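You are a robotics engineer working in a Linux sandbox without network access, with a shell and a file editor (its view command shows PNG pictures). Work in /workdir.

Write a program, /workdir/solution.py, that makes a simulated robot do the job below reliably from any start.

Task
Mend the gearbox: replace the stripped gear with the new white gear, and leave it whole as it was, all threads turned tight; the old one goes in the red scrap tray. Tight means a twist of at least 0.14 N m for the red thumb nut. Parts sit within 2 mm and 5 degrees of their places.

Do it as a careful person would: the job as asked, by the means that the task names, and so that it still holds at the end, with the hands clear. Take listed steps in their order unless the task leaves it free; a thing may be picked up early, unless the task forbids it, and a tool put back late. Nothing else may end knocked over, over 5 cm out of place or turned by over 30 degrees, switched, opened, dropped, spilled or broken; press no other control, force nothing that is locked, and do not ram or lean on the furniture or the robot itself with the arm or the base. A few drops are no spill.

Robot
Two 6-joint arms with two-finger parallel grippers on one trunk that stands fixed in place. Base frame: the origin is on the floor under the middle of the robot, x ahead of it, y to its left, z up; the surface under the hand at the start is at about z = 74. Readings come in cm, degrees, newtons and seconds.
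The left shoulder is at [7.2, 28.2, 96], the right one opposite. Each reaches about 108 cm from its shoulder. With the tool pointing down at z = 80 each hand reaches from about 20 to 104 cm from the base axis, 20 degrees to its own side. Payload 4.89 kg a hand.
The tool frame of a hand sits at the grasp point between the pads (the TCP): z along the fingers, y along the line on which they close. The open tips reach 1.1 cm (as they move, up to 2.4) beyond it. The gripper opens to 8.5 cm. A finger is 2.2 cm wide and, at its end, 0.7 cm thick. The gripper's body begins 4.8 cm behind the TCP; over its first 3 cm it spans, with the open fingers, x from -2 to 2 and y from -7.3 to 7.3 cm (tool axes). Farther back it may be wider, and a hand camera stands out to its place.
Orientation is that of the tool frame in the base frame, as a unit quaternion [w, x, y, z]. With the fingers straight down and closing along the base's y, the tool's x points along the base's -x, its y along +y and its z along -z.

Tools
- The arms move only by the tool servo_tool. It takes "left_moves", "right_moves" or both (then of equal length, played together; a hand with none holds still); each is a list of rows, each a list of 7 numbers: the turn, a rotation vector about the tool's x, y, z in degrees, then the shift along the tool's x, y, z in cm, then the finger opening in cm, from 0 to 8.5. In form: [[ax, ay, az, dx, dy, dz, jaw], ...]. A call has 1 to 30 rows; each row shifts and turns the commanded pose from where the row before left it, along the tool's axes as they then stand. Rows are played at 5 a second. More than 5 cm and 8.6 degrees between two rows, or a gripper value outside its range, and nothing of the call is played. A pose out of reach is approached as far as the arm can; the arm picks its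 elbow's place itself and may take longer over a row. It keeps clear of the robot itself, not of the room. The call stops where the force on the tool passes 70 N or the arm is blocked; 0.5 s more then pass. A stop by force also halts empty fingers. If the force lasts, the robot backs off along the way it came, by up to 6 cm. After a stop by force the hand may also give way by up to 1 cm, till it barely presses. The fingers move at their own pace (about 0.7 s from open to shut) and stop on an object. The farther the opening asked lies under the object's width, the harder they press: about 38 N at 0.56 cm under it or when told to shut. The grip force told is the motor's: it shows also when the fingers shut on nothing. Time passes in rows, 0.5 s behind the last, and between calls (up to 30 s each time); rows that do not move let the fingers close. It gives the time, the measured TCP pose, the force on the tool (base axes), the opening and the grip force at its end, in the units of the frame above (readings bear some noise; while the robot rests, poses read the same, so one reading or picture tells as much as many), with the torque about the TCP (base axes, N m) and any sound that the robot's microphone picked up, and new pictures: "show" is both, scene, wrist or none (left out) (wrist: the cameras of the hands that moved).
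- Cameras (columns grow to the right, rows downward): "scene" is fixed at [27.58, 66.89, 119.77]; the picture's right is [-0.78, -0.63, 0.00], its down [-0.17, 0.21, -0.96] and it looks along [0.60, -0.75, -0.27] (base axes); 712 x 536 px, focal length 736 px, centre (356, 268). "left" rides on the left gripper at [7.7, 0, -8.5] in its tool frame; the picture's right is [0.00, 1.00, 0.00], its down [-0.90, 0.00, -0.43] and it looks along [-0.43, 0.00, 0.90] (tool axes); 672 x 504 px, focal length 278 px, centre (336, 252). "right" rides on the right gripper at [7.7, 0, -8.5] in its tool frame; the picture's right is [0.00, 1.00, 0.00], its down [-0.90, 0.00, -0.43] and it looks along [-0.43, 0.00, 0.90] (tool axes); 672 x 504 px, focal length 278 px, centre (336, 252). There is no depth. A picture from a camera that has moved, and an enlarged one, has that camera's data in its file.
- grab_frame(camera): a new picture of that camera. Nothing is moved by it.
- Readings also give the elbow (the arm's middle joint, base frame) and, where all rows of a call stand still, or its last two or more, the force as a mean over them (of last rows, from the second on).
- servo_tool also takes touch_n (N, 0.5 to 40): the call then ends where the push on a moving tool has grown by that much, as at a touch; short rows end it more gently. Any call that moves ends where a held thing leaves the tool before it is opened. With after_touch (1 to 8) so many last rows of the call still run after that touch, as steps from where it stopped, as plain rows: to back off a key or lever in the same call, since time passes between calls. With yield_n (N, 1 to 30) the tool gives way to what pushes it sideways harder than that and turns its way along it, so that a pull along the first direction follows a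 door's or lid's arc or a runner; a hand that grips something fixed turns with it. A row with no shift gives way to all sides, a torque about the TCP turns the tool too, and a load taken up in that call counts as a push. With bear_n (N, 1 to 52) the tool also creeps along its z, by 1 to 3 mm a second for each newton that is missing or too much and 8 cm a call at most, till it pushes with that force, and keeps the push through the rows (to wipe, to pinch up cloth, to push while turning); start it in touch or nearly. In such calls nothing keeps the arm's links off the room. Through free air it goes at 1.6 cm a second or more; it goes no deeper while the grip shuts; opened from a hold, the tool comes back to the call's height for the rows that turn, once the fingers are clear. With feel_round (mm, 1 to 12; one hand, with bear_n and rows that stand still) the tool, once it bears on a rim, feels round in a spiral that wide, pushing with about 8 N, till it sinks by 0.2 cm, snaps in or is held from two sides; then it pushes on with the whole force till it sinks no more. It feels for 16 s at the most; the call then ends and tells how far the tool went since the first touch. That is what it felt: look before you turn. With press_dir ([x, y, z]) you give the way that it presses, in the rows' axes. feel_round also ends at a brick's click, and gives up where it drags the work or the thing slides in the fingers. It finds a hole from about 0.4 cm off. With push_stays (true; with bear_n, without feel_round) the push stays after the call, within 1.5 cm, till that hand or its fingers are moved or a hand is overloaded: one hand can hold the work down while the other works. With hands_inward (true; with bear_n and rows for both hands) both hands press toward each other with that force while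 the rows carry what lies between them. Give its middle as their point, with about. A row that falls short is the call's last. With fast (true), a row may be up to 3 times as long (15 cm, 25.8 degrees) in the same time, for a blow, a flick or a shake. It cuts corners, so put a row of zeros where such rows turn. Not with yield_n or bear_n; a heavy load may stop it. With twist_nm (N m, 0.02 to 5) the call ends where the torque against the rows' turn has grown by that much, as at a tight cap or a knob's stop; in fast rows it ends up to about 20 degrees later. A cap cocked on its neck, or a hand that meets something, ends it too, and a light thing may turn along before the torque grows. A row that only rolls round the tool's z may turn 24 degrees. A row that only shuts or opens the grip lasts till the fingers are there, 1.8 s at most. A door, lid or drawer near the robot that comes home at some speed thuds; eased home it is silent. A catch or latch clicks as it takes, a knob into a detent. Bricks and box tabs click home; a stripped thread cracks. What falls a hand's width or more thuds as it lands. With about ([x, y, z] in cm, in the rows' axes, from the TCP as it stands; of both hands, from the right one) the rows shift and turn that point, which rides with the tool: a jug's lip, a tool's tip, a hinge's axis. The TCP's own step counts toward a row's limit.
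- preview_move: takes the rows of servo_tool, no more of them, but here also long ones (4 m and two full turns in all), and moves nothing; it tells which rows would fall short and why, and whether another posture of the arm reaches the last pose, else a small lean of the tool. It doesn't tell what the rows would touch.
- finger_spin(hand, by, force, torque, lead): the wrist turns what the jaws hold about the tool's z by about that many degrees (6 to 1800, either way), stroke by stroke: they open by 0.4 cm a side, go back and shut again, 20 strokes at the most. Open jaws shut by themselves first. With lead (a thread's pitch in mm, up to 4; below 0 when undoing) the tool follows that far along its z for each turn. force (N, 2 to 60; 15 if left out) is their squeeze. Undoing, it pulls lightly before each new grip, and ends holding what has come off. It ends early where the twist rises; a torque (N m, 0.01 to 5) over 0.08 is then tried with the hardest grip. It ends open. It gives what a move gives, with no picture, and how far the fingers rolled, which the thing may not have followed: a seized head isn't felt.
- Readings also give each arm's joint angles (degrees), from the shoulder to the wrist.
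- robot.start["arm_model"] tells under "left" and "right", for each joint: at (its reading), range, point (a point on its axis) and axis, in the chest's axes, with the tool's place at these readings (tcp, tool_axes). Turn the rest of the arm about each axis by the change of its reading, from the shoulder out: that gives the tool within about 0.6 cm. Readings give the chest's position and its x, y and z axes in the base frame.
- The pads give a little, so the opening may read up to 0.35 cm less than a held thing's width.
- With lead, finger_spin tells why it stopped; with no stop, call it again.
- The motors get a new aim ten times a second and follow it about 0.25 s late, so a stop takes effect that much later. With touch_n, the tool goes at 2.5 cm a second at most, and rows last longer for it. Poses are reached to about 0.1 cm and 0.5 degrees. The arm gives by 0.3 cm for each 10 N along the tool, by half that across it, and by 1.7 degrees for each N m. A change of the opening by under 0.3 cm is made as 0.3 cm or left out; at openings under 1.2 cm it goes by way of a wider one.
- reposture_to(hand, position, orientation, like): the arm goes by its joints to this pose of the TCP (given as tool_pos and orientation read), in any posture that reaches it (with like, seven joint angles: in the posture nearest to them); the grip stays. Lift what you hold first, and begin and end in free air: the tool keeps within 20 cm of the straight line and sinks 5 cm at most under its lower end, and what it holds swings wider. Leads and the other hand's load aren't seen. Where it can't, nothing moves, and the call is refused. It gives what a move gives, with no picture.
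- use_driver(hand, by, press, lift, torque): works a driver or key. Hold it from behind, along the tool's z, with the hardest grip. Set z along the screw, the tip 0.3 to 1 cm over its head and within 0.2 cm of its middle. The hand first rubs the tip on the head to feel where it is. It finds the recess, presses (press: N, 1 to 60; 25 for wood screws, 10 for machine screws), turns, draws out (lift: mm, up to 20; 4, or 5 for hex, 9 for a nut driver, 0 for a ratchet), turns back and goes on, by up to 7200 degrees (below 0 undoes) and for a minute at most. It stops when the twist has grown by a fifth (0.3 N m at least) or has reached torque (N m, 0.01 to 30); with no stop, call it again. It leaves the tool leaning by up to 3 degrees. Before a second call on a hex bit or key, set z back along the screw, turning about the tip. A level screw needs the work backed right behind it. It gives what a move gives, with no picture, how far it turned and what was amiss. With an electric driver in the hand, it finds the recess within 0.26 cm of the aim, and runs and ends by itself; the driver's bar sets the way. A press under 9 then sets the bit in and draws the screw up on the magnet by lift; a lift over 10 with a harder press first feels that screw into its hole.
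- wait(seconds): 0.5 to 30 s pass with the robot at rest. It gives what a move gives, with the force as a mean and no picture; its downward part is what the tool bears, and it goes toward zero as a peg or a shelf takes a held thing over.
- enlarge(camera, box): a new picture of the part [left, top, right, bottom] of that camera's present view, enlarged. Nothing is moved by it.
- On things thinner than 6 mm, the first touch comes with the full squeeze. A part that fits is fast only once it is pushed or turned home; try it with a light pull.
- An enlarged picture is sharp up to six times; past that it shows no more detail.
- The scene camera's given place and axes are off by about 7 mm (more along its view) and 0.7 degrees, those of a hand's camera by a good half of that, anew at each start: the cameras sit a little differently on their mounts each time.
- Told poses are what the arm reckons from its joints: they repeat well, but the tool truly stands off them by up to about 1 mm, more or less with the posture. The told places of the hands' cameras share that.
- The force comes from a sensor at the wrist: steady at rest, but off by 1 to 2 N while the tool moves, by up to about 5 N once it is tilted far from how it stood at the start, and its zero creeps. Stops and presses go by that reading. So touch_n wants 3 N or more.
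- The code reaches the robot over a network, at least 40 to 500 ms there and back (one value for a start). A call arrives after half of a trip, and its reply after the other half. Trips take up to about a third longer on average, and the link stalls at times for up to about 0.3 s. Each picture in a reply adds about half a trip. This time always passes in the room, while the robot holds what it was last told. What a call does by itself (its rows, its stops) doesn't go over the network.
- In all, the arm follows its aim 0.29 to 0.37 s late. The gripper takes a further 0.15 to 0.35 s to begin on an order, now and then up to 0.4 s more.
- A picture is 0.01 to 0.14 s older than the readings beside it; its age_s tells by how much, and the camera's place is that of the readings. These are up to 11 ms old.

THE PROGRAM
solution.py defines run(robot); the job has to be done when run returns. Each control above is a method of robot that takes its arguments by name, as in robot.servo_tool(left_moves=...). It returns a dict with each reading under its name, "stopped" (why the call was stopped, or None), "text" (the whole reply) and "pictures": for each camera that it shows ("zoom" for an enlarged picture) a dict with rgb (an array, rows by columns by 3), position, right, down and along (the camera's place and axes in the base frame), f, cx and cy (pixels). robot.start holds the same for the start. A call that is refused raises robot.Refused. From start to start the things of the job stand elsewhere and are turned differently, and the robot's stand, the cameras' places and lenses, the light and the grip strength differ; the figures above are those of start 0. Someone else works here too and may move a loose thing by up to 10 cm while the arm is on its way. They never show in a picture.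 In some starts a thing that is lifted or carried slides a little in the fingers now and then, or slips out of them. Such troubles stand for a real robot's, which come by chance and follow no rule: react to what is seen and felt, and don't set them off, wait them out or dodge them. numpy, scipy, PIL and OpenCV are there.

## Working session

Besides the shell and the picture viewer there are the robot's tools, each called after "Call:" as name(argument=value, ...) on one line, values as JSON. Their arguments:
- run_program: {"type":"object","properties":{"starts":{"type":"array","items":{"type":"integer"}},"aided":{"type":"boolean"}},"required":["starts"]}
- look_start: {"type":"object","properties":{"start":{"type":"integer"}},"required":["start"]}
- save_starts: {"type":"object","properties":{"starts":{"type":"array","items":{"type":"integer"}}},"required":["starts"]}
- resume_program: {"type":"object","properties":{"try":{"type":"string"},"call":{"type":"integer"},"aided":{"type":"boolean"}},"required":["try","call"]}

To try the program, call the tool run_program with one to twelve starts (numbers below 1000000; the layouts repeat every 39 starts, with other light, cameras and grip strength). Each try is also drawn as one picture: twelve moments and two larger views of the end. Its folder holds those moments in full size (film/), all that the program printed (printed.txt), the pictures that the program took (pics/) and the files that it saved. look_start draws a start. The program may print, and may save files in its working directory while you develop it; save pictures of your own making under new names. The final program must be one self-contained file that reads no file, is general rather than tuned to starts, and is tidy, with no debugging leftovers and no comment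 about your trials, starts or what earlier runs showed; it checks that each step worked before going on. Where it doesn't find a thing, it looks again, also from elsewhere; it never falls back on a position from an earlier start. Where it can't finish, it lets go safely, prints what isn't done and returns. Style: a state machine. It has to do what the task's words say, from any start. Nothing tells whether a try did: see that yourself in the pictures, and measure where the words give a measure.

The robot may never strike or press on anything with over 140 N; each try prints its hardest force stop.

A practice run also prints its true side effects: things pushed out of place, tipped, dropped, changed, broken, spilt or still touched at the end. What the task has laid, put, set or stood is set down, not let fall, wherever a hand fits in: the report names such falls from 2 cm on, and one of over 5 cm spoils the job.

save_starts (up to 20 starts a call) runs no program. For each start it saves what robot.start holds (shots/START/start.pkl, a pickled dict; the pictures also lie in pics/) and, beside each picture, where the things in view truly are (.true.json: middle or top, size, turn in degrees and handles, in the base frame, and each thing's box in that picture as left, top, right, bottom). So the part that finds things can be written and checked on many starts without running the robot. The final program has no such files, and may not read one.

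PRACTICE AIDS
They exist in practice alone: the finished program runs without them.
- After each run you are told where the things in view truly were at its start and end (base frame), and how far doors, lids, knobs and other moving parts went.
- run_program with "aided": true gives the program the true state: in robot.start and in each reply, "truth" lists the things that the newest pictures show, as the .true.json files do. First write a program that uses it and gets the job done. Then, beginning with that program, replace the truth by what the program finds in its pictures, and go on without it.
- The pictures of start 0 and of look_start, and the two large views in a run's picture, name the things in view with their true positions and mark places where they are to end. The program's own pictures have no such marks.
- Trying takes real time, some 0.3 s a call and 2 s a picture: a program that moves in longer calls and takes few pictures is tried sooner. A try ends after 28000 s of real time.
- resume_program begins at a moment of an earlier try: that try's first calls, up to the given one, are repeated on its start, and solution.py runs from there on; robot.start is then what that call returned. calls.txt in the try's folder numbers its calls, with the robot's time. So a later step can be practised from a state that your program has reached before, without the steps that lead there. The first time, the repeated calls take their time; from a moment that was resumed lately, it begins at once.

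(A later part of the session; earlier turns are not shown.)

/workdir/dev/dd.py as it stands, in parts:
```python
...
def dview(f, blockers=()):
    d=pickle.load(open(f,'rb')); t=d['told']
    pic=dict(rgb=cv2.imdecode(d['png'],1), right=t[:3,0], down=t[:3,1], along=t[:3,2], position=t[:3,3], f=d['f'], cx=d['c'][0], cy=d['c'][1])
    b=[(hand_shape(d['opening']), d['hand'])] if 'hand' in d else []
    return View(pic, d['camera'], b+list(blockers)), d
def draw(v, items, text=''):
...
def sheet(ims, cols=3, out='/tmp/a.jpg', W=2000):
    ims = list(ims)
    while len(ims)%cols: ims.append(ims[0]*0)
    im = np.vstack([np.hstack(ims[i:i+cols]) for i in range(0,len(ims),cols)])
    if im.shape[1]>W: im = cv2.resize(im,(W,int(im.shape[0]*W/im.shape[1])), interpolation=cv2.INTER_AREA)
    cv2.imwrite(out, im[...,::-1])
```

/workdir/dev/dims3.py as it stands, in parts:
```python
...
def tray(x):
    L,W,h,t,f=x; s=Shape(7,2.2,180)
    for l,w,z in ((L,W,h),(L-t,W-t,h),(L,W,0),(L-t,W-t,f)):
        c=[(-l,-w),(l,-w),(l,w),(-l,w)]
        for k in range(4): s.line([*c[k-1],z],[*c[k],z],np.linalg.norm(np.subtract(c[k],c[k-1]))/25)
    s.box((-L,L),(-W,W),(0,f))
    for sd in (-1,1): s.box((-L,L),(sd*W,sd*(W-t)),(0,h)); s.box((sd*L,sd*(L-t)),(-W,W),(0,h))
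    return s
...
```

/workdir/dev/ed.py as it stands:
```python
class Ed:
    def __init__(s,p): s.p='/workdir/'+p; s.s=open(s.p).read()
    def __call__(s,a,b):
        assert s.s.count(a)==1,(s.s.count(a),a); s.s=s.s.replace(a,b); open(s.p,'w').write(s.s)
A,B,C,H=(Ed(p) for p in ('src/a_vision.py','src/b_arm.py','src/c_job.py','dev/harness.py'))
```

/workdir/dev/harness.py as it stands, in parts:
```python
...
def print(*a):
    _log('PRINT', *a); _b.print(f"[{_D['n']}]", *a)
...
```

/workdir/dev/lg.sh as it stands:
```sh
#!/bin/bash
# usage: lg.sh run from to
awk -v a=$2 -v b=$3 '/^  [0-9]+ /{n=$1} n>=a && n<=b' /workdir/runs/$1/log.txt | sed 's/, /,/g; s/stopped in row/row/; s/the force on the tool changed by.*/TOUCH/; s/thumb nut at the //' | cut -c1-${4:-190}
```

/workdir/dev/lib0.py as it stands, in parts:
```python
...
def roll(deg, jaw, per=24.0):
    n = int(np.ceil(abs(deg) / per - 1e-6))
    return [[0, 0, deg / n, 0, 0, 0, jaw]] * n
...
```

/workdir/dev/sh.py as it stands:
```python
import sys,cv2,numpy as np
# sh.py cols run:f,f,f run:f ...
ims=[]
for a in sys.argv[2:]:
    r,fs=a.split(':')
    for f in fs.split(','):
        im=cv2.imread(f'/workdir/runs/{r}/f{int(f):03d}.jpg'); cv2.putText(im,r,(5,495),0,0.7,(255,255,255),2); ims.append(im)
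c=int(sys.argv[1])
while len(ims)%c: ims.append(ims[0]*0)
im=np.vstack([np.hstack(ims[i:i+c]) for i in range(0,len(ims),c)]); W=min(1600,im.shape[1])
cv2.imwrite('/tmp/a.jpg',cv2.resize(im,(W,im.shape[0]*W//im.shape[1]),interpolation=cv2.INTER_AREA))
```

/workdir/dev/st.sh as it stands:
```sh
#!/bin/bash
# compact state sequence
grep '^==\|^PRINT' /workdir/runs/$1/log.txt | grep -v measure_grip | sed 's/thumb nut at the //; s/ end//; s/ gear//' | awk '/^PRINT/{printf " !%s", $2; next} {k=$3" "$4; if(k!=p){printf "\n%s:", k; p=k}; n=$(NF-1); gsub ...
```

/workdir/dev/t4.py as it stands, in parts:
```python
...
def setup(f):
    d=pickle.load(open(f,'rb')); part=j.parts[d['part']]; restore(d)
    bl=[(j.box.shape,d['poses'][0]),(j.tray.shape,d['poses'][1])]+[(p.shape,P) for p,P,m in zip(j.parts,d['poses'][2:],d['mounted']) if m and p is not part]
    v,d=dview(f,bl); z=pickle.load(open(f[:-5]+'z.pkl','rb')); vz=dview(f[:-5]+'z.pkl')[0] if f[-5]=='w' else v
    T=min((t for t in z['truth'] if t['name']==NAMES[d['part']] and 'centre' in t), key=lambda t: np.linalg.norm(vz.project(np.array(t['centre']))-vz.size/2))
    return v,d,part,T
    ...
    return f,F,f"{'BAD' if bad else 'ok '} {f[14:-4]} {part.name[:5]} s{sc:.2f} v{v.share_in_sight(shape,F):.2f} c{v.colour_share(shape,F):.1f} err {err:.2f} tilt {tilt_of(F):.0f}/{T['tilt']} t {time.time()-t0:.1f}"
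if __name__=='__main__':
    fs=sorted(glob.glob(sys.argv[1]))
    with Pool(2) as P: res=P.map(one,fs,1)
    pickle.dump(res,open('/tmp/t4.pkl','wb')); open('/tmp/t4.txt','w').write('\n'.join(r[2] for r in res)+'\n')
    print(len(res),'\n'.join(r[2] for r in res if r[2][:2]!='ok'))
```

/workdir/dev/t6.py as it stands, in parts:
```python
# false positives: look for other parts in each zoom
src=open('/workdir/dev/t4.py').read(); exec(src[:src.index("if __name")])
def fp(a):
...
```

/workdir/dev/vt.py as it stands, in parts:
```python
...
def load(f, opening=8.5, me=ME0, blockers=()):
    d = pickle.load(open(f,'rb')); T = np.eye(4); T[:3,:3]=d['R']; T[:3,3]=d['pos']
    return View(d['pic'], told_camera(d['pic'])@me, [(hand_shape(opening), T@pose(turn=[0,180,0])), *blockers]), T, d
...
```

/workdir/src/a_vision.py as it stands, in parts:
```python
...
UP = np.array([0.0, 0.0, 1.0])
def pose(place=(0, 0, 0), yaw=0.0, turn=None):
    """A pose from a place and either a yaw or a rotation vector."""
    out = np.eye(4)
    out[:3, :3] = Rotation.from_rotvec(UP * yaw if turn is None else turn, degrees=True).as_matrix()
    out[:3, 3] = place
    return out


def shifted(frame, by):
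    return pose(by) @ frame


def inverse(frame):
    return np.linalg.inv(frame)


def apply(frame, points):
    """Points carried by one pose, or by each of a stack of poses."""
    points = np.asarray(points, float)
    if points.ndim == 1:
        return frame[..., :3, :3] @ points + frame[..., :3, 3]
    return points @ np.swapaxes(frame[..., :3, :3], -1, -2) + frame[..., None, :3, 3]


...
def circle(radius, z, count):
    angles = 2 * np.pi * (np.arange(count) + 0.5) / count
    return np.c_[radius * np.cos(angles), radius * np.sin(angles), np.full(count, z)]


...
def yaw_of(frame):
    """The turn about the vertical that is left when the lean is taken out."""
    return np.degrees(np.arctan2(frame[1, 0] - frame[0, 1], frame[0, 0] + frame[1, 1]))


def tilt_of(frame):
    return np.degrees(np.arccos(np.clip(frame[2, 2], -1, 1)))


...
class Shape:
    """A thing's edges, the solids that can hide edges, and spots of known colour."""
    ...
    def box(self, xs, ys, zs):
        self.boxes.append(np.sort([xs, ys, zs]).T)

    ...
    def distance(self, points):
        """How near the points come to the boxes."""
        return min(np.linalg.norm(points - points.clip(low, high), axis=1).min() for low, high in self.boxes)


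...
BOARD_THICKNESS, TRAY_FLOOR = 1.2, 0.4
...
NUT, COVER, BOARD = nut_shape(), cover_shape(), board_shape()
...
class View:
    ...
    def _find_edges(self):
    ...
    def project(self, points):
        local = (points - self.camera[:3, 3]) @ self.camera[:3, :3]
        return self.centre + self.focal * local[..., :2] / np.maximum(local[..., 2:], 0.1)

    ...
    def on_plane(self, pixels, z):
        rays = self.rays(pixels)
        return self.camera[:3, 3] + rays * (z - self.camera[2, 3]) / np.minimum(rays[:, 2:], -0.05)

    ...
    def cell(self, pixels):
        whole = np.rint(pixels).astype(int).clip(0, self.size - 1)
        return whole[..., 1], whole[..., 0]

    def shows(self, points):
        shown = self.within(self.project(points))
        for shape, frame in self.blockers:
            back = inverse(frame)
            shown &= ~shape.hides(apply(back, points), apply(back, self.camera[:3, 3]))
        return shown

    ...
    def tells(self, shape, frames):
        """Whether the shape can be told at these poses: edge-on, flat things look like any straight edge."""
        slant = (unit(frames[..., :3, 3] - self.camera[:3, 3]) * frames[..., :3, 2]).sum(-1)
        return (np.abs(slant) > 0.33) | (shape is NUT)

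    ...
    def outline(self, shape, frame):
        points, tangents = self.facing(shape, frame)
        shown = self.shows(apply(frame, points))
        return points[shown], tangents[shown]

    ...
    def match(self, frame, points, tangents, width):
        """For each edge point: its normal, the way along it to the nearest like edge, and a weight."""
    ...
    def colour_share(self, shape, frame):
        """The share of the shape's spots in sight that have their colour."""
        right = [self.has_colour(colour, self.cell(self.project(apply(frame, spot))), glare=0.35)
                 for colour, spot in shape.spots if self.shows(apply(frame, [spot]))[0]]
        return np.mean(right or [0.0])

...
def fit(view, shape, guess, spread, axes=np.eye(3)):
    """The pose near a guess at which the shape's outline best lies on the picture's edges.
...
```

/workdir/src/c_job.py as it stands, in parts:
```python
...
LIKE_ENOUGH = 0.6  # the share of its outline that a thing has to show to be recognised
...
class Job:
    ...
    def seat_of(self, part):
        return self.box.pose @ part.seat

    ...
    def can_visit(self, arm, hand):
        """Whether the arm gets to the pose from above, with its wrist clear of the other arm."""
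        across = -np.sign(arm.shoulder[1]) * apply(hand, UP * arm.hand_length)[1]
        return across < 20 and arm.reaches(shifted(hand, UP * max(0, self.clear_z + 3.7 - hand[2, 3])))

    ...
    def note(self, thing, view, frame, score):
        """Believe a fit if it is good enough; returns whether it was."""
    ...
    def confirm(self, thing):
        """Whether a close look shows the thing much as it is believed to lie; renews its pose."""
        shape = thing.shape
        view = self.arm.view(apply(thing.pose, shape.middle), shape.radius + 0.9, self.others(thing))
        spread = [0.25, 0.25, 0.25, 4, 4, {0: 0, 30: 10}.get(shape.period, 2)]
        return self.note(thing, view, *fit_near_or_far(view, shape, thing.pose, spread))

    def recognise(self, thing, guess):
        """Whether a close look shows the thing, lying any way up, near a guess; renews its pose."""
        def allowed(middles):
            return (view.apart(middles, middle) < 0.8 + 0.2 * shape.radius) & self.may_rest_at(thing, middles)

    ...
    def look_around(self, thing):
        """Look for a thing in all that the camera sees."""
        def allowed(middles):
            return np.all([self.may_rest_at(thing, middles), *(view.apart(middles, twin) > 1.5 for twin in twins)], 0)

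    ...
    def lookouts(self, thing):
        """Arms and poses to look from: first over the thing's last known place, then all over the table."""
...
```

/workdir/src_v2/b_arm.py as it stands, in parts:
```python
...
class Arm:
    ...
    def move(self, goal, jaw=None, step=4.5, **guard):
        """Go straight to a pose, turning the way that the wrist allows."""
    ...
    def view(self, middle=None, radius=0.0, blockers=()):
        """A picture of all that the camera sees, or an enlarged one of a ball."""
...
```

```bash
cd /workdir && python dev/sh.py 3 014_start49:18,73,158 014_start50:18,76 014_start46:30 014_start42:121,123 014_start54:18; grep -h "r7.1" runs/014_start54/log.txt | cut -c1-170 | sed 's/, /,/g'| head -5;  dev/lg.sh 014_start42 333 345 170 | grep -v "^=="
```

```text
    f021 r7.1 s0.83 v0.62 c1.00 [83.27,-18.14,73.7] y89.8 a[0.1,0.3] moved [1.31,-1.13,-1.8] true red scra [-0.77,0.63,1.5] -90.0 0
    f072 r7.1 s0.63 v0.74 c1.00 [83.15,-17.82,73.35] y90.2 a[2.2,-0.2] moved [-0.12,0.32,-0.36] true red scra [-0.69,0.32,1.85] -90.0 0
    f073 r7.1 s0.61 v0.74 c1.00 [83.16,-17.51,73.31] y89.9 a[2.2,0.5] moved [-0.1,0.63,-0.39] true red scra [-0.7,-0.0,1.89] -90.0 0
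  334 815.6 r n9 touch_n=5 [59.35,-20.88,76.34] y-25.8 a[48.6,-23.2] F [0.59,-1.41,2.78] Tz -0.08 o 5.04 43.6  
  335 817.0 r n19 touch_n=4 [59.32,-20.83,76.14] y-25.8 a[48.5,-23.1] F [0.6,-1.7,2.1] Tz -0.1 o 5.04 42.9 row 4 (right hand): TOUCH
  336 818.3 r n1 [59.32,-20.83,76.13] y-25.8 a[48.5,-23.1] F [0.3,-1.32,2.81] Tz -0.06 o 6.12 0.0  
  337 820.3 r n6 [63.54,-22.95,77.85] y-25.8 a[48.5,-23.1] F [0.26,-1.16,2.95] Tz -0.06 o 6.12 0.1  
    f126 r2.55 s0.87 v1.00 c1.00 [57.53,-19.98,74.04] y-28.0 a[0.1,-0.1] moved [-0.53,0.27,-1.14] true yellow o [-0.04,0.08,-0.04] -55.0 0
  339 830.9 r n7 [63.62,-22.87,91.96] y-25.8 a[48.5,-23.1] F [0.19,-1.46,2.93] Tz -0.09 o 6.12 0.1  
  340 835.7 r n20 [57.6,-19.92,92.04] y-28.4 a[0.4,0.1] F [0.24,-0.65,0.13] Tz 0.01 o 2.31 0.0  
  341 837.6 r n6 [57.6,-19.93,82.67] y-27.9 a[0.1,-0.1] F [0.22,-0.4,0.15] Tz 0.02 o 2.31 0.2  
    f127 r2.55 s0.81 v1.00 c1.00 [57.51,-19.94,74.0] y-24.5 a[0.0,-0.0] moved [-0.03,0.04,-0.04] true yellow o [-0.01,0.04,0.0] -55.0 0
    plan 0 1.35 [57.51,-19.94,77.62] y-24.5 a[0.0,-0.0]
  343 846.5 r n3 [57.56,-19.94,80.64] y-24.5 a[-0.0,-0.2] F [0.09,-0.26,0.13] Tz 0.03 o 2.31 0.0  
  344 849.3 r n10 touch_n=6 [57.57,-19.94,77.57] y-24.5 a[-0.0,-0.2] F [-0.24,-0.28,0.58] Tz 0.04 o 2.31 0.0  
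  345 851.0 r n3 [57.57,-19.94,77.57] y-24.5 a[-0.0,-0.2] F [-0.28,-0.3,0.6] Tz 0.03 o 1.33 43.5  
```

View /tmp/a.jpg

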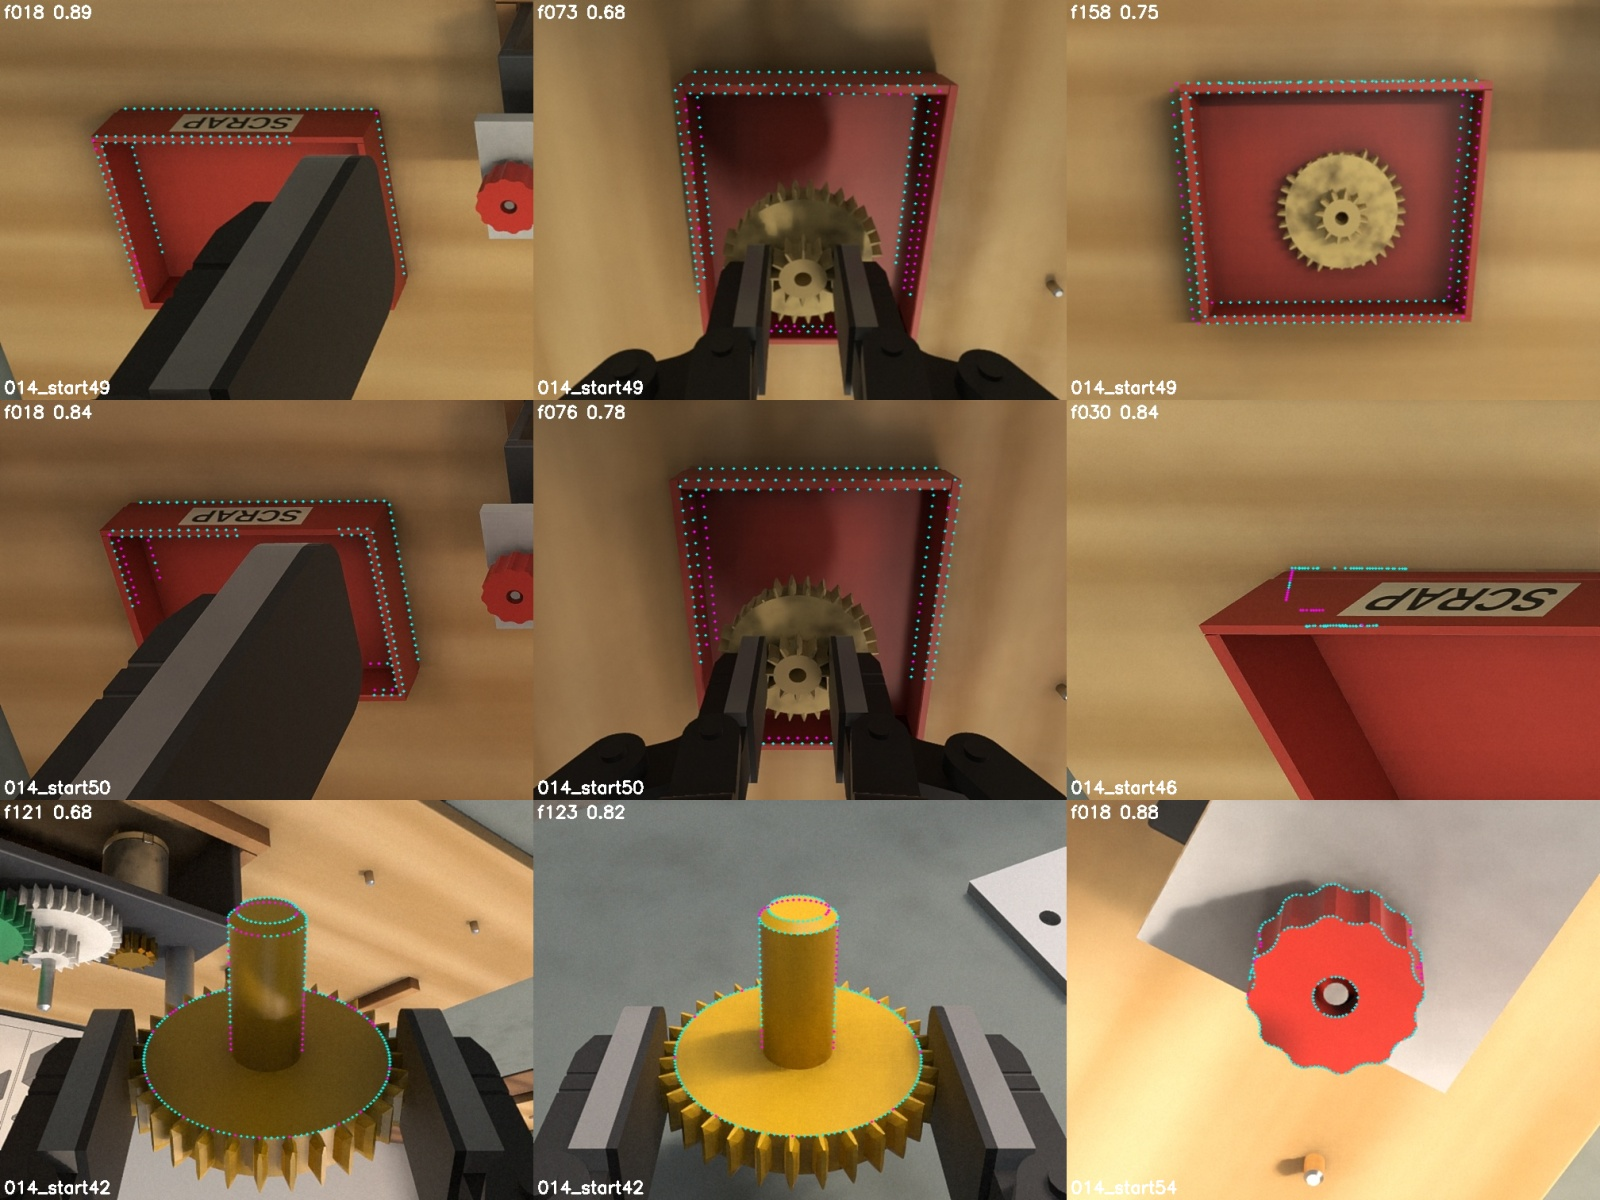

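```bash
cd /workdir && cat >> dev/dd.py <<'EOF'
def mk(d):
    s=Shape(); vars(s).update(d); return s
def fview(f):
    d=pickle.load(open(f,'rb')); v,d=dview(f,[(mk(s),fr) for s,fr in d['blockers']])
    sh=mk(d['shape']); sh={1.1:NUT}.get(sh.radius,sh)
    return v,sh,d
EOF
cat > dev/t7.py <<'EOF'
src=open('/workdir/dev/t4.py').read(); exec(src[:src.index("if __name")])
def bal(v,sh,F):
    n,_,w=v.match(F,*v.outline(sh,F),2.5); sq=(n@circle(1,0,16)[:,:2].T)**4
    return (w@sq/(sq.sum(0)+2)).min()
o={}
for f,F,txt in pickle.load(open('/tmp/t4.pkl','rb')):
    if txt[:2]!='ok': continue
    v,d,part,T=setup(f); o.setdefault(part.shape.radius,[]).append(bal(v,part.shape,F))
for k in o: print(k,np.sort(o[k])[:10])
print([round(bal(*(lambda v,s,d:(v,s,d['result']))(*fview(f'/workdir/runs/014_start46/f0{k}.pkl'))),2) for k in range(29,40)])
EOF
python dev/t7.py; dev/lg.sh 014_start53 303 312 170 | grep -v "^=="; for s in 40 41 42 43 49 51 53 58 59; do dev/st.sh 014_start$s | grep '![a-z]' | sed 's/[0-9]//g'; done
```

```text
1.1 [0.79 0.83 0.84 0.84 0.84 0.85 0.85 0.85 0.85 0.86]
2.55 [0.8  0.8  0.8  0.8  0.81 0.82 0.84 0.84 0.84 0.85]
9.6 [0.74 0.85 0.88 0.89 0.89 0.9  0.91 0.91 0.91 0.92]
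[np.float64(0.25), np.float64(0.29), np.float64(0.23), np.float64(0.24), np.float64(0.33), np.float64(0.42), np.float64(0.23), np.float64(0.58), np.float64(0.33), np.float64(0.28), np.float64(0.19)]
  303 703.6 r n8 [56.43,3.82,89.33] y-89.5 a[-1.0,-0.0] F [0.19,-0.36,-0.2] Tz -0.01 o 5.82 0.0  
  304 705.3 r n5 [56.49,3.81,81.45] y-89.5 a[-1.0,-0.0] F [0.25,-0.12,0.14] Tz 0.01 o 5.82 0.1  
    f111 r9.6 s0.89 v1.00 c1.00 [56.63,3.8,74.03] y90.0 a[-0.5,-0.3] moved [0.08,-0.08,-0.01] true gearbox  [-0.13,-0.0,0.02] -90.0 0
    plan 0 4.85 [56.61,3.79,76.48] y-90.0 a[-0.5,-0.3]
  306 714.1 r n3 [56.64,3.73,79.39] y-90.0 a[-0.6,-0.4] F [0.1,0.42,-0.19] Tz 0.01 o 5.82 0.0  
  307 716.2 r n10 touch_n=6 [56.67,3.75,77.54] y-90.0 a[-0.6,-0.4] F [0.0,-0.3,1.1] Tz -0.01 o 5.82 0.2 row 8 (right hand): TOUCH
  308 717.9 r n5 [56.58,3.7,81.54] y-90.0 a[-0.6,-0.4] F [0.42,-0.19,-0.47] Tz -0.02 o 5.82 0.1  
PRINT grasp: the hand touched something on its way to the cover
    f112 r9.6 s0.81 v0.78 c1.00 [51.37,5.64,74.03] y90.3 a[-0.3,-0.2] moved [-0.02,-0.01,-0.23] true gearbox  [-0.07,-0.04,0.02] -90.0 0
  311 730.6 r n5 [56.58,3.72,88.98] y-90.0 a[-0.6,-0.4] F [0.02,-0.33,-0.04] Tz -0.01 o 5.82 0.1  
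  312 732.1 r n4 [51.34,5.59,88.99] y-89.8 a[-0.2,-0.2] F [0.29,0.04,-0.09] Tz -0.01 o 5.82 0.2  
motor table: find_ calib surve find find appro unscr lift carry park !DROP !park: locat find appro grasp lift carry park check
yellow table: appro grasp lift carry park !DROP !park: locat find appro grasp lift carry park check
stripped tray: appro grasp lift carry scrap !DROP !scrap: locat find appro grasp lift carry scrap check
white seat: appro !approach: locat find appro grasp lift carry inser check
output table: appro unscr lift carry park !DROP !park: locat find appro grasp lift carry park check
stripped tray: appro grasp lift carry scrap !scrap: locat find appro grasp lift carry scrap check
cover seat: appro grasp lift !DROP !lift: locat find appro grasp lift carry inser check
output seat: appro grasp lift carry inser !insert: locat find appro grasp lift carry inser check tight torqu !The
white seat: appro grasp lift carry inser !DROP !insert: locat find appro grasp lift carry inser !DROP !insert: locat find appro grasp lift !DROP !lift: locat find appro grasp lift carry park check locat find appro grasp lift carry inser check
yellow seat: appro grasp lift carry inser !DROP !insert: locat find appro grasp lift carry park !park: park check appro grasp lift carry inser check
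output table: appro unscr lift carry park !DROP !park: locat find appro grasp lift carry park check
green table: appro grasp lift carry park !DROP !park: locat find appro grasp lift carry park check
stripped tray: appro grasp lift carry scrap !DROP !scrap: locat find appro grasp lift carry scrap check
green seat: appro grasp lift !lift: locat find appro grasp lift carry inser check
cover seat: appro grasp lift carry inser !DROP !insert: locat find appro check
cover table: appro grasp lift carry park !park: locat find appro grasp lift carry park !DROP !park: locat find appro grasp lift carry park check
stripped tray: appro grasp lift carry scrap !scrap: park check locat find appro grasp lift carry scrap !DROP !scrap: locat find appro grasp lift carry scrap check
motor seat: appro !approach: locat find appro grasp lift carry inser check tight torqu !The
stripped tray: appro grasp lift carry scrap find carry scrap !DROP !scrap: locat find appro grasp lift carry scrap check
cover seat: appro grasp lift carry inser !DROP !insert: locat find appro check
yellow table: appro grasp lift carry park !DROP !park: locat find appro grasp lift carry park check
white seat: appro grasp lift carry inser !insert: locat find appro grasp lift carry inser check
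green seat: appro grasp lift carry inser !DROP !insert: locat find appro grasp lift !DROP !lift: locat find appro grasp lift carry inser check
cover seat: appro grasp !grasp: locat find appro grasp lift carry inser check
output seat: appro !approach: locat find appro grasp lift carry inser !DROP !insert: locat find appro grasp lift carry inser check tight torqu !The
stripped tray: appro grasp lift carry scrap !DROP !scrap: locat find appro !approach: locat find appro grasp lift carry park check locat find appro grasp lift carry scrap check
yellow seat: appro grasp lift !DROP !lift: locat find appro grasp lift carry inser check
motor table: find_ calib surve find find appro unscr lift carry park !park: locat find appro grasp lift carry park check
yellow table: appro grasp lift carry park !DROP !park: locat find appro grasp lift carry park check
stripped tray: appro grasp lift carry scrap !DROP !scrap: locat find appro grasp lift carry scrap check
white seat: appro grasp lift !lift: locat find appro grasp lift carry inser check
```

```bash
cd /workdir && for s in 42 49 58 53; do grep -B2 -A4 "^== locate" runs/014_start$s/log.txt | grep -A4 -B1 -E "^    f[0-9]+.*$" | awk '{print}' | grep -B1 -A3 "^== locate\|not seen" | grep -A4 -B0 "^    f" | grep "^    f\|not seen" | cut -c1-150 | sed 's/, /,/g' ; echo; done 2>/dev/null | head -0
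python - <<'EOF'
import re,glob
for d in sorted(glob.glob('/workdir/runs/014_*')):
    L=open(d+'/log.txt').read().split('\n')
    for i,l in enumerate(L):
        if (l.startswith('== locate') and L[i-1].startswith('    f')) or 'not seen' in l:
            nxt=next(x for x in L[i:] if x.startswith('    f'))
            print(d[-2:],L[i-1][4:150].replace(', ',','));print('  ',nxt[4:150].replace(', ',','))
EOF
```

```text
40 f082 r2.55 s0.23 v1.00 c1.00 [76.99,-23.02,73.21] y-118.2 a[18.7,42.3] moved [-1.09,-0.81,-2.02] true white ge [-0.97,-2.31,2.29] 57.0 0
   f083 r2.55 s0.83 v1.00 c1.00 [76.25,-24.76,75.26] y-80.2 a[0.1,0.0] moved [-0.03,-0.04,-0.54] true white ge [0.05,0.06,-0.11] 57.0 0
42 f086 r2.55 s0.18 v1.00 c1.00 [61.77,16.51,76.28] y34.8 a[-34.9,-35.1] moved [-0.47,0.23,-0.39] true white ge [1.45,0.51,-1.9] -140.0 0
   f087 r2.55 s0.88 v1.00 c1.00 [62.68,16.53,74.04] y17.2 a[-0.0,0.1] moved [-1.14,-0.46,-1.46] true white ge [0.02,-0.03,-0.09] -140.0 0
49 f079 r2.55 s0.62 v1.00 c0.50 [63.6,17.84,74.07] y-91.6 a[0.4,-0.0] moved [-0.04,0.01,0.03] true stripped [-0.0,-0.04,-0.12] -90.0 0
   f080 r2.55 s0.66 v1.00 c1.00 [63.6,17.84,74.06] y-89.1 a[0.2,0.1] moved [-0.02,0.96,-1.73] true stripped [-0.0,-0.04,-0.11] -90.0 0
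53 f134 r1.1 s0.05 v1.00 c0.06 [66.64,-3.96,73.84] y-113.9 a[-1.7,-8.7] moved [0.04,0.08,-0.21] true red thum [-1.82,-1.23,0.17] 85.0 0
   f135 r1.1 s0.85 v1.00 c1.00 [64.86,-5.35,74.0] y178.7 a[0.0,0.1] moved [-0.03,0.01,-0.31] true red thum [-0.06,0.05,0.0] 85.0 0
58 f066 r2.55 s0.90 v1.00 c1.00 [78.22,-14.19,77.3] y126.9 a[13.7,-22.6] FLIP moved [0.05,-0.14,0.09] true stripped [-0.03,0.13,-0.15] 104.0 1
   f067 r2.55 s0.00 v0.00 c0.00 [67.57,32.5,76.03] y-75.2 a[-22.6,30.7] moved [0.0,0.0,0.0] true red thum [-5.64,-26.06,-1.97] -153.0 0
58 f076 r2.55 s0.14 v1.00 c0.17 [58.14,14.91,76.06] y71.0 a[19.3,42.7] moved [-0.07,-0.28,-0.34] true stripped [-0.23,-1.14,-1.75] 94.0 0
   f077 r2.55 s0.82 v1.00 c1.00 [58.26,14.39,74.03] y170.0 a[-0.0,-0.1] moved [0.12,-0.01,-1.87] true stripped [-0.06,0.01,-0.08] 94.0 0
```

```bash
cd /workdir && python dev/sh.py 3 014_start49:79 014_start58:66,76 ; dev/lg.sh 014_start58 184 200 150 | grep -v "^==" | head -30
```

```text
  189 459.1 r n6 [79.48,-17.47,91.96] y116.4 a[11.3,-28.5] F [2.12,-0.74,-0.51] Tz 0.2 o 6.03 0.0  
  190 462.9 r n15 [81.14,-13.98,94.01] y-0.3 a[-0.2,0.2] F [-0.11,-0.82,-0.7] Tz 0.0 o 8.52 0.2  
    f070 r2.55 s0.87 v1.00 c1.00 [78.17,-14.04,77.17] y135.5 a[13.8,-22.9] FLIP moved [0.07,-0.03,-0.24] true stripped [0.02,-0.02,-0.02] 104.0 152
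  193 480.8 r n13 [81.06,-17.65,92.96] y-55.2 a[24.2,-30.2] F [3.31,-1.37,-0.38] Tz 0.3 o 6.03 0.0  
  194 482.8 r n6 [81.03,-17.65,81.76] y-55.2 a[24.2,-30.2] F [3.22,-1.7,-1.66] Tz 0.22 o 6.03 0.1  
    f071 r2.55 s0.85 v1.00 c1.00 [78.14,-14.06,77.2] y135.5 a[13.8,-22.9] FLIP moved [-0.03,-0.02,0.03] true stripped [0.05,0.0,-0.04] 104.0 152
    plan 99 5.05 [78.94,-15.1,78.07] y-55.1 a[24.2,-30.1]
  196 493.3 r n3 [80.16,-16.65,80.35] y-55.2 a[24.2,-30.2] F [3.32,-2.13,-0.95] Tz 0.19 o 6.03 0.0  
  197 496.1 r n10 touch_n=6 [78.91,-15.0,78.05] y-55.2 a[24.2,-30.2] F [3.47,-1.55,-0.59] Tz 0.21 o 6.03 0.0  
  198 498.1 r n3 [78.92,-15.01,78.07] y-55.2 a[24.2,-30.2] F [3.57,-1.53,-0.28] Tz 0.24 o 4.8 43.5  
  199 500.7 r n9 touch_n=4.5 [79.79,-16.1,79.55] y-55.2 a[24.2,-30.2] F [2.64,-1.68,-1.36] Tz 0.15 o 4.8 43.6  
  200 502.9 r n7 [79.79,-16.1,89.79] y-55.2 a[24.2,-30.2] F [2.58,-2.19,-1.42] Tz 0.13 o 4.8 43.1  
    f072 r2.55 s0.82 v0.98 c1.00 [78.9,-15.2,88.9] y130.7 a[13.1,-24.1] FLIP moved [-0.11,-0.05,-0.02] true stripped [0.0,-0.04,-0.05] 106.0 151
    f073 r2.55 s0.82 v0.98 c1.00 [78.9,-15.2,88.9] y130.5 a[13.0,-24.1] FLIP moved [-0.11,-0.05,-0.02] true stripped [0.0,-0.04,-0.05] 106.0 151
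    grip [-0.32,-0.15,-1.5] y0.0 a[54.1,-1.1] FLIP
```

View /tmp/a.jpg

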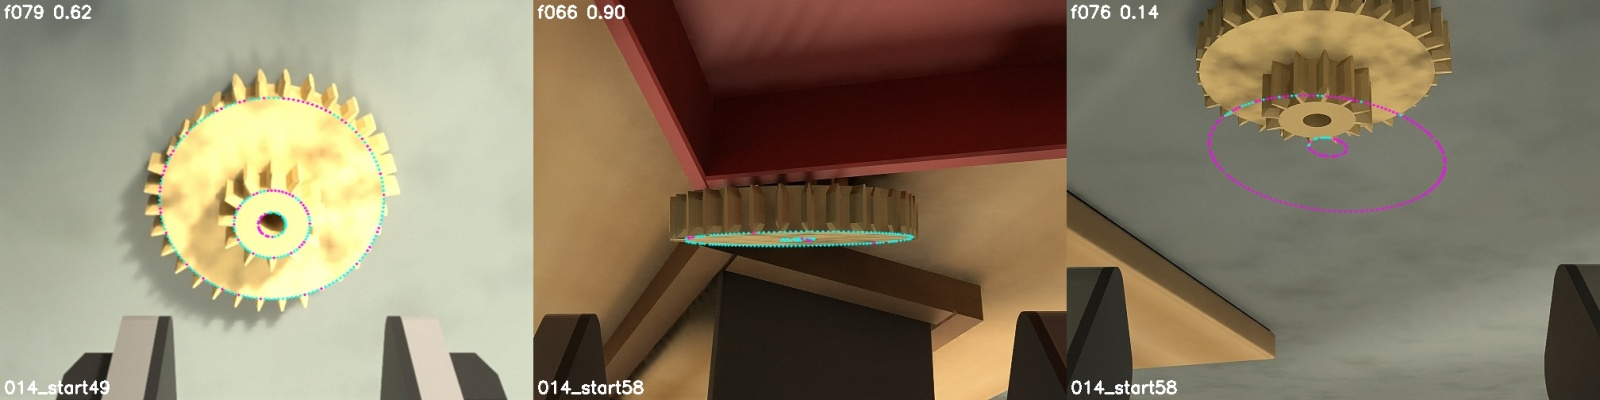

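```bash
cd /workdir && python - <<'EOF'
exec(open('/workdir/dev/ed.py').read())
A('"tan": (40, 18, 0.2, 0.68)','"tan": (43, 21, 0.2, 0.68)')
A('''        self._find_edges()

''','''        self.washed_out = cv2.erode((self.rgb.min(2) > 243).astype(np.uint8), np.ones((5, 5))) > 0
        self._find_edges()

''')
A('''        shown = self.shows(apply(frame, points))
        return points[shown], tangents[shown]
''','''        placed = apply(frame, points)
        shown = self.shows(placed) & ~self.washed_out[self.cell(self.project(placed))]
        return points[shown], tangents[shown]
''')
A('''    def share_in_sight(self, shape, frame):''','''    def weakest_share(self, shape, frame):
        """The share of the outline that is met, among its edges of the direction that is met the least."""
        normal, _, weight = self.match(frame, *self.outline(shape, frame), 2.5)
        by_direction = (normal @ circle(1, 0, 16)[:, :2].T) ** 4
        return (weight @ by_direction / (by_direction.sum(0) + 2)).min()

    def share_in_sight(self, shape, frame):''')
C('''        if (score < LIKE_ENOUGH or not view.tells(shape, frame) or view.share_in_sight(shape, frame) < 0.3
                or view.colour_share(shape, frame) < 0.6):
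            return False
''','''        if score < LIKE_ENOUGH or view.share_in_sight(shape, frame) < 0.3 or view.colour_share(shape, frame) < 0.6:
            return False
''')
C('''        thing.pose = frame
        if thing in self.parts:
            offset = inverse(self.seat_of(thing)) @ frame
            thing.mounted = np.hypot(*offset[:2, 3]) < 0.4 and -0.5 < offset[2, 3] < 1.2 and tilt_of(offset) < 15
        return True
''','''        thing.pose = self.grounded(view, shape, self.levelled(view, frame, score) if thing is self.tray else frame)
        if thing in self.parts:
            offset = inverse(self.seat_of(thing)) @ frame
            thing.mounted = np.hypot(*offset[:2, 3]) < 0.4 and -0.5 < offset[2, 3] < 1.2 and tilt_of(offset) < 15
        return True

    def grounded(self, view, shape, frame):
        """The pose, drawn towards the camera as far as it was sunk into the table or the board."""
        x, y, z = apply(inverse(self.box.pose) @ frame, shape.points).T
        on_board = (np.abs(x) < 35.5) & (np.abs(y + 7) < 15.5)
        ray = view.camera[:3, 3] - frame[:3, 3]
        return shifted(frame, ray / ray[2] * max(0.0, *(np.where(on_board, 0, -BOARD_THICKNESS) - z)))

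    def levelled(self, view, frame, score):
        """The tray's pose as standing flat on the table or the board, unless that fits clearly worse."""
        places = (view.on_plane(view.project(frame[None, :3, 3]), self.table_z + z)[0] for z in (0, BOARD_THICKNESS))
        fits = [fit(view, self.tray.shape, pose(place, yaw_of(frame)), [0.5, 0.5, 0, 0, 0, 2]) for place in places]
        return max((frame, score - 0.08), *fits, key=lambda result: result[1])[0]
''')
C('''        return allowed(apply(frame, [shape.middle]))[0] and self.note(thing, view, frame, score)
''','''        return (allowed(apply(frame, [shape.middle]))[0] and view.tells(shape, frame)
                and view.weakest_share(shape, frame) > LIKE_ENOUGH and self.note(thing, view, frame, score))
''')
C('''        return self.confirm(part) if part.mounted else self.recognise(part, part.pose)
''','''        return (not part.mounted and self.recognise(part, part.pose)) or self.confirm(part)
''')
C('''        if self.look_around(thing):
            return
        for arm, hand in self.lookouts(thing):
''','''        """Look for a thing from here, unless that was just done, and then from elsewhere."""
        if self.look_around(thing):
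            return
        for arm, hand in self.lookouts(thing):
''')
C('''            room = 5 * min(BOARD.distance(corners), body.distance(apply(back, fixtures)))
''','''            room = (BOARD.distance(corners) > 0.03) * 5 * body.distance(apply(back, fixtures))
''')
C('''        touched = self.arm.move(shifted(hand, UP * 0.5), step=0.4, touch_n=5)
        touched = touched or self.arm.move(shifted(hand, UP * -1.5), step=0.12, touch_n=4)
        if not touched or self.arm.hand[2, 3] > hand[2, 3] + 0.7 + 0.2 * self.attempts:
''','''        self.arm.move(shifted(hand, UP * 0.5), step=0.4, touch_n=5)
        touched = self.arm.move(shifted(hand, UP * -1.5), step=0.12, touch_n=4)
        if not touched or self.arm.hand[2, 3] > hand[2, 3] + 0.7 + 0.2 * self.attempts:
''')
C('''                if (things.query(footprint)[0].min() > 3.2 + 2.5 * tumbled
                        and clutter.query(footprint)[0].min() > 2.6 + 2.5 * tumbled
                        and all(self.can_visit(either, pose(spot)) for either in self.arms)
''','''                if (min(things.query(footprint)[0].min() - 0.6, clutter.query(footprint)[0].min()) > margin
                        and (tumbled or all(self.can_visit(either, pose(spot)) for either in self.arms))
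''')
C('''        for spot in sorted(self.spots, key=lambda spot: np.linalg.norm(spot - wish)):
''','''        spots = sorted(self.spots, key=lambda spot: np.linalg.norm(spot - wish))
        for margin, spot in itertools.product((4.5, 2.6, 1.0) if tumbled else (2.6, 1.0), spots):
''')
C("for along in range(-24, 25)])","for along in range(-28, 29)])")
EOF
sed -n '/def find(self/,/def still_there/p' src/c_job.py
```

```text
    def find(self, thing):
        """Look for a thing from here, unless that was just done, and then from elsewhere."""
        if self.look_around(thing):
            return
        for arm, hand in self.lookouts(thing):
            self.use(arm)
            self.travel(hand)
            if self.look_around(thing):
                return
        raise Trouble(f"the {thing.name} was not found")

    def still_there(self, part):
```

```bash
cd /workdir && python - <<'EOF'
exec(open('/workdir/dev/ed.py').read())
C('''        """Look for a thing from here, unless that was just done, and then from elsewhere."""
        if self.look_around(thing):
''','''        if self.attempts < 2 and self.look_around(thing):
''')
C("for yaw in (0, 110, -110):","for yaw in np.roll((0, 110, -110), self.attempts // 2):")
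EOF
export OMP_NUM_THREADS=1 OPENBLAS_NUM_THREADS=1; python dev/t4.py '/workdir/runs/012_*/d*_[ab]z.pkl'; python dev/t5.py plan; grep "none | none\|cover" /tmp/t5.txt
python - <<'EOF'
exec(open('/workdir/dev/dd.py').read())
L=[l.split()[0] for l in open('/tmp/t5.txt') if 'none | none' in l]+['012_start12/d07']
sheet([draw(dview(f'/workdir/runs/{n}_bz.pkl')[0],[],n) for n in L],3,W=1600)
EOF
```

```text
143 BAD 012_start1/d01_az thumb none
BAD 012_start10/d03_az yello none
BAD 012_start10/d09_az strip none
BAD 012_start12/d01_az thumb none
BAD 012_start14/d02_az thumb none
BAD 012_start14/d03_az yello none
BAD 012_start15/d03_az yello none
BAD 012_start15/d04_az yello none
BAD 012_start15/d08_az white none
BAD 012_start15/d08_bz white s0.73 v1.00 c1.0 err 0.69 tilt 129/36 t 8.0
BAD 012_start16/d03_az yello s0.14 v0.77 c1.0 err 1.04 tilt 131/18 t 5.5
BAD 012_start2/d07_az green none
BAD 012_start3/d06_az strip none
012_start1/d01 thumb [ 7.1 -5.   1.2] t148 none | none 0s
012_start10/d11 cover [-0.3  7.2  1.8] t30 c3 w4.85 lean30 p0 | c3 w4.85 lean30 p0 0s
012_start12/d07 cover [-0.9  7.3  1.9] t161 c110 w4.85 lean35 p150 | c124 w4.85 lean21 p170 0s
012_start14/d07 cover [ 0.1 10.4  1. ] t18 c1 w4.85 lean18 p0 | c1 w4.85 lean18 p0 0s
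012_start15/d09 cover [ 0.  -0.1  8.9] t1 c1 w4.85 lean1 p0 | c1 w4.85 lean1 p0 0s
012_start16/d07 cover [-0.   7.1  1.3] t170 none | none 0s
012_start2/d08 cover [-0.8  4.9  1.5] t14 none | none 1s
012_start22/d07 cover [0.3 5.6 2.3] t5 none | none 1s
012_start3/d08 cover [-0.1 13.5 -0.4] t1 c81 w4.85 lean20 p20 | c81 w4.85 lean20 p20 0s
012_start3/d09 cover [ 0.3 -0.4 10.3] t10 c1 w4.85 lean10 p0 | c1 w4.85 lean10 p0 0s
```

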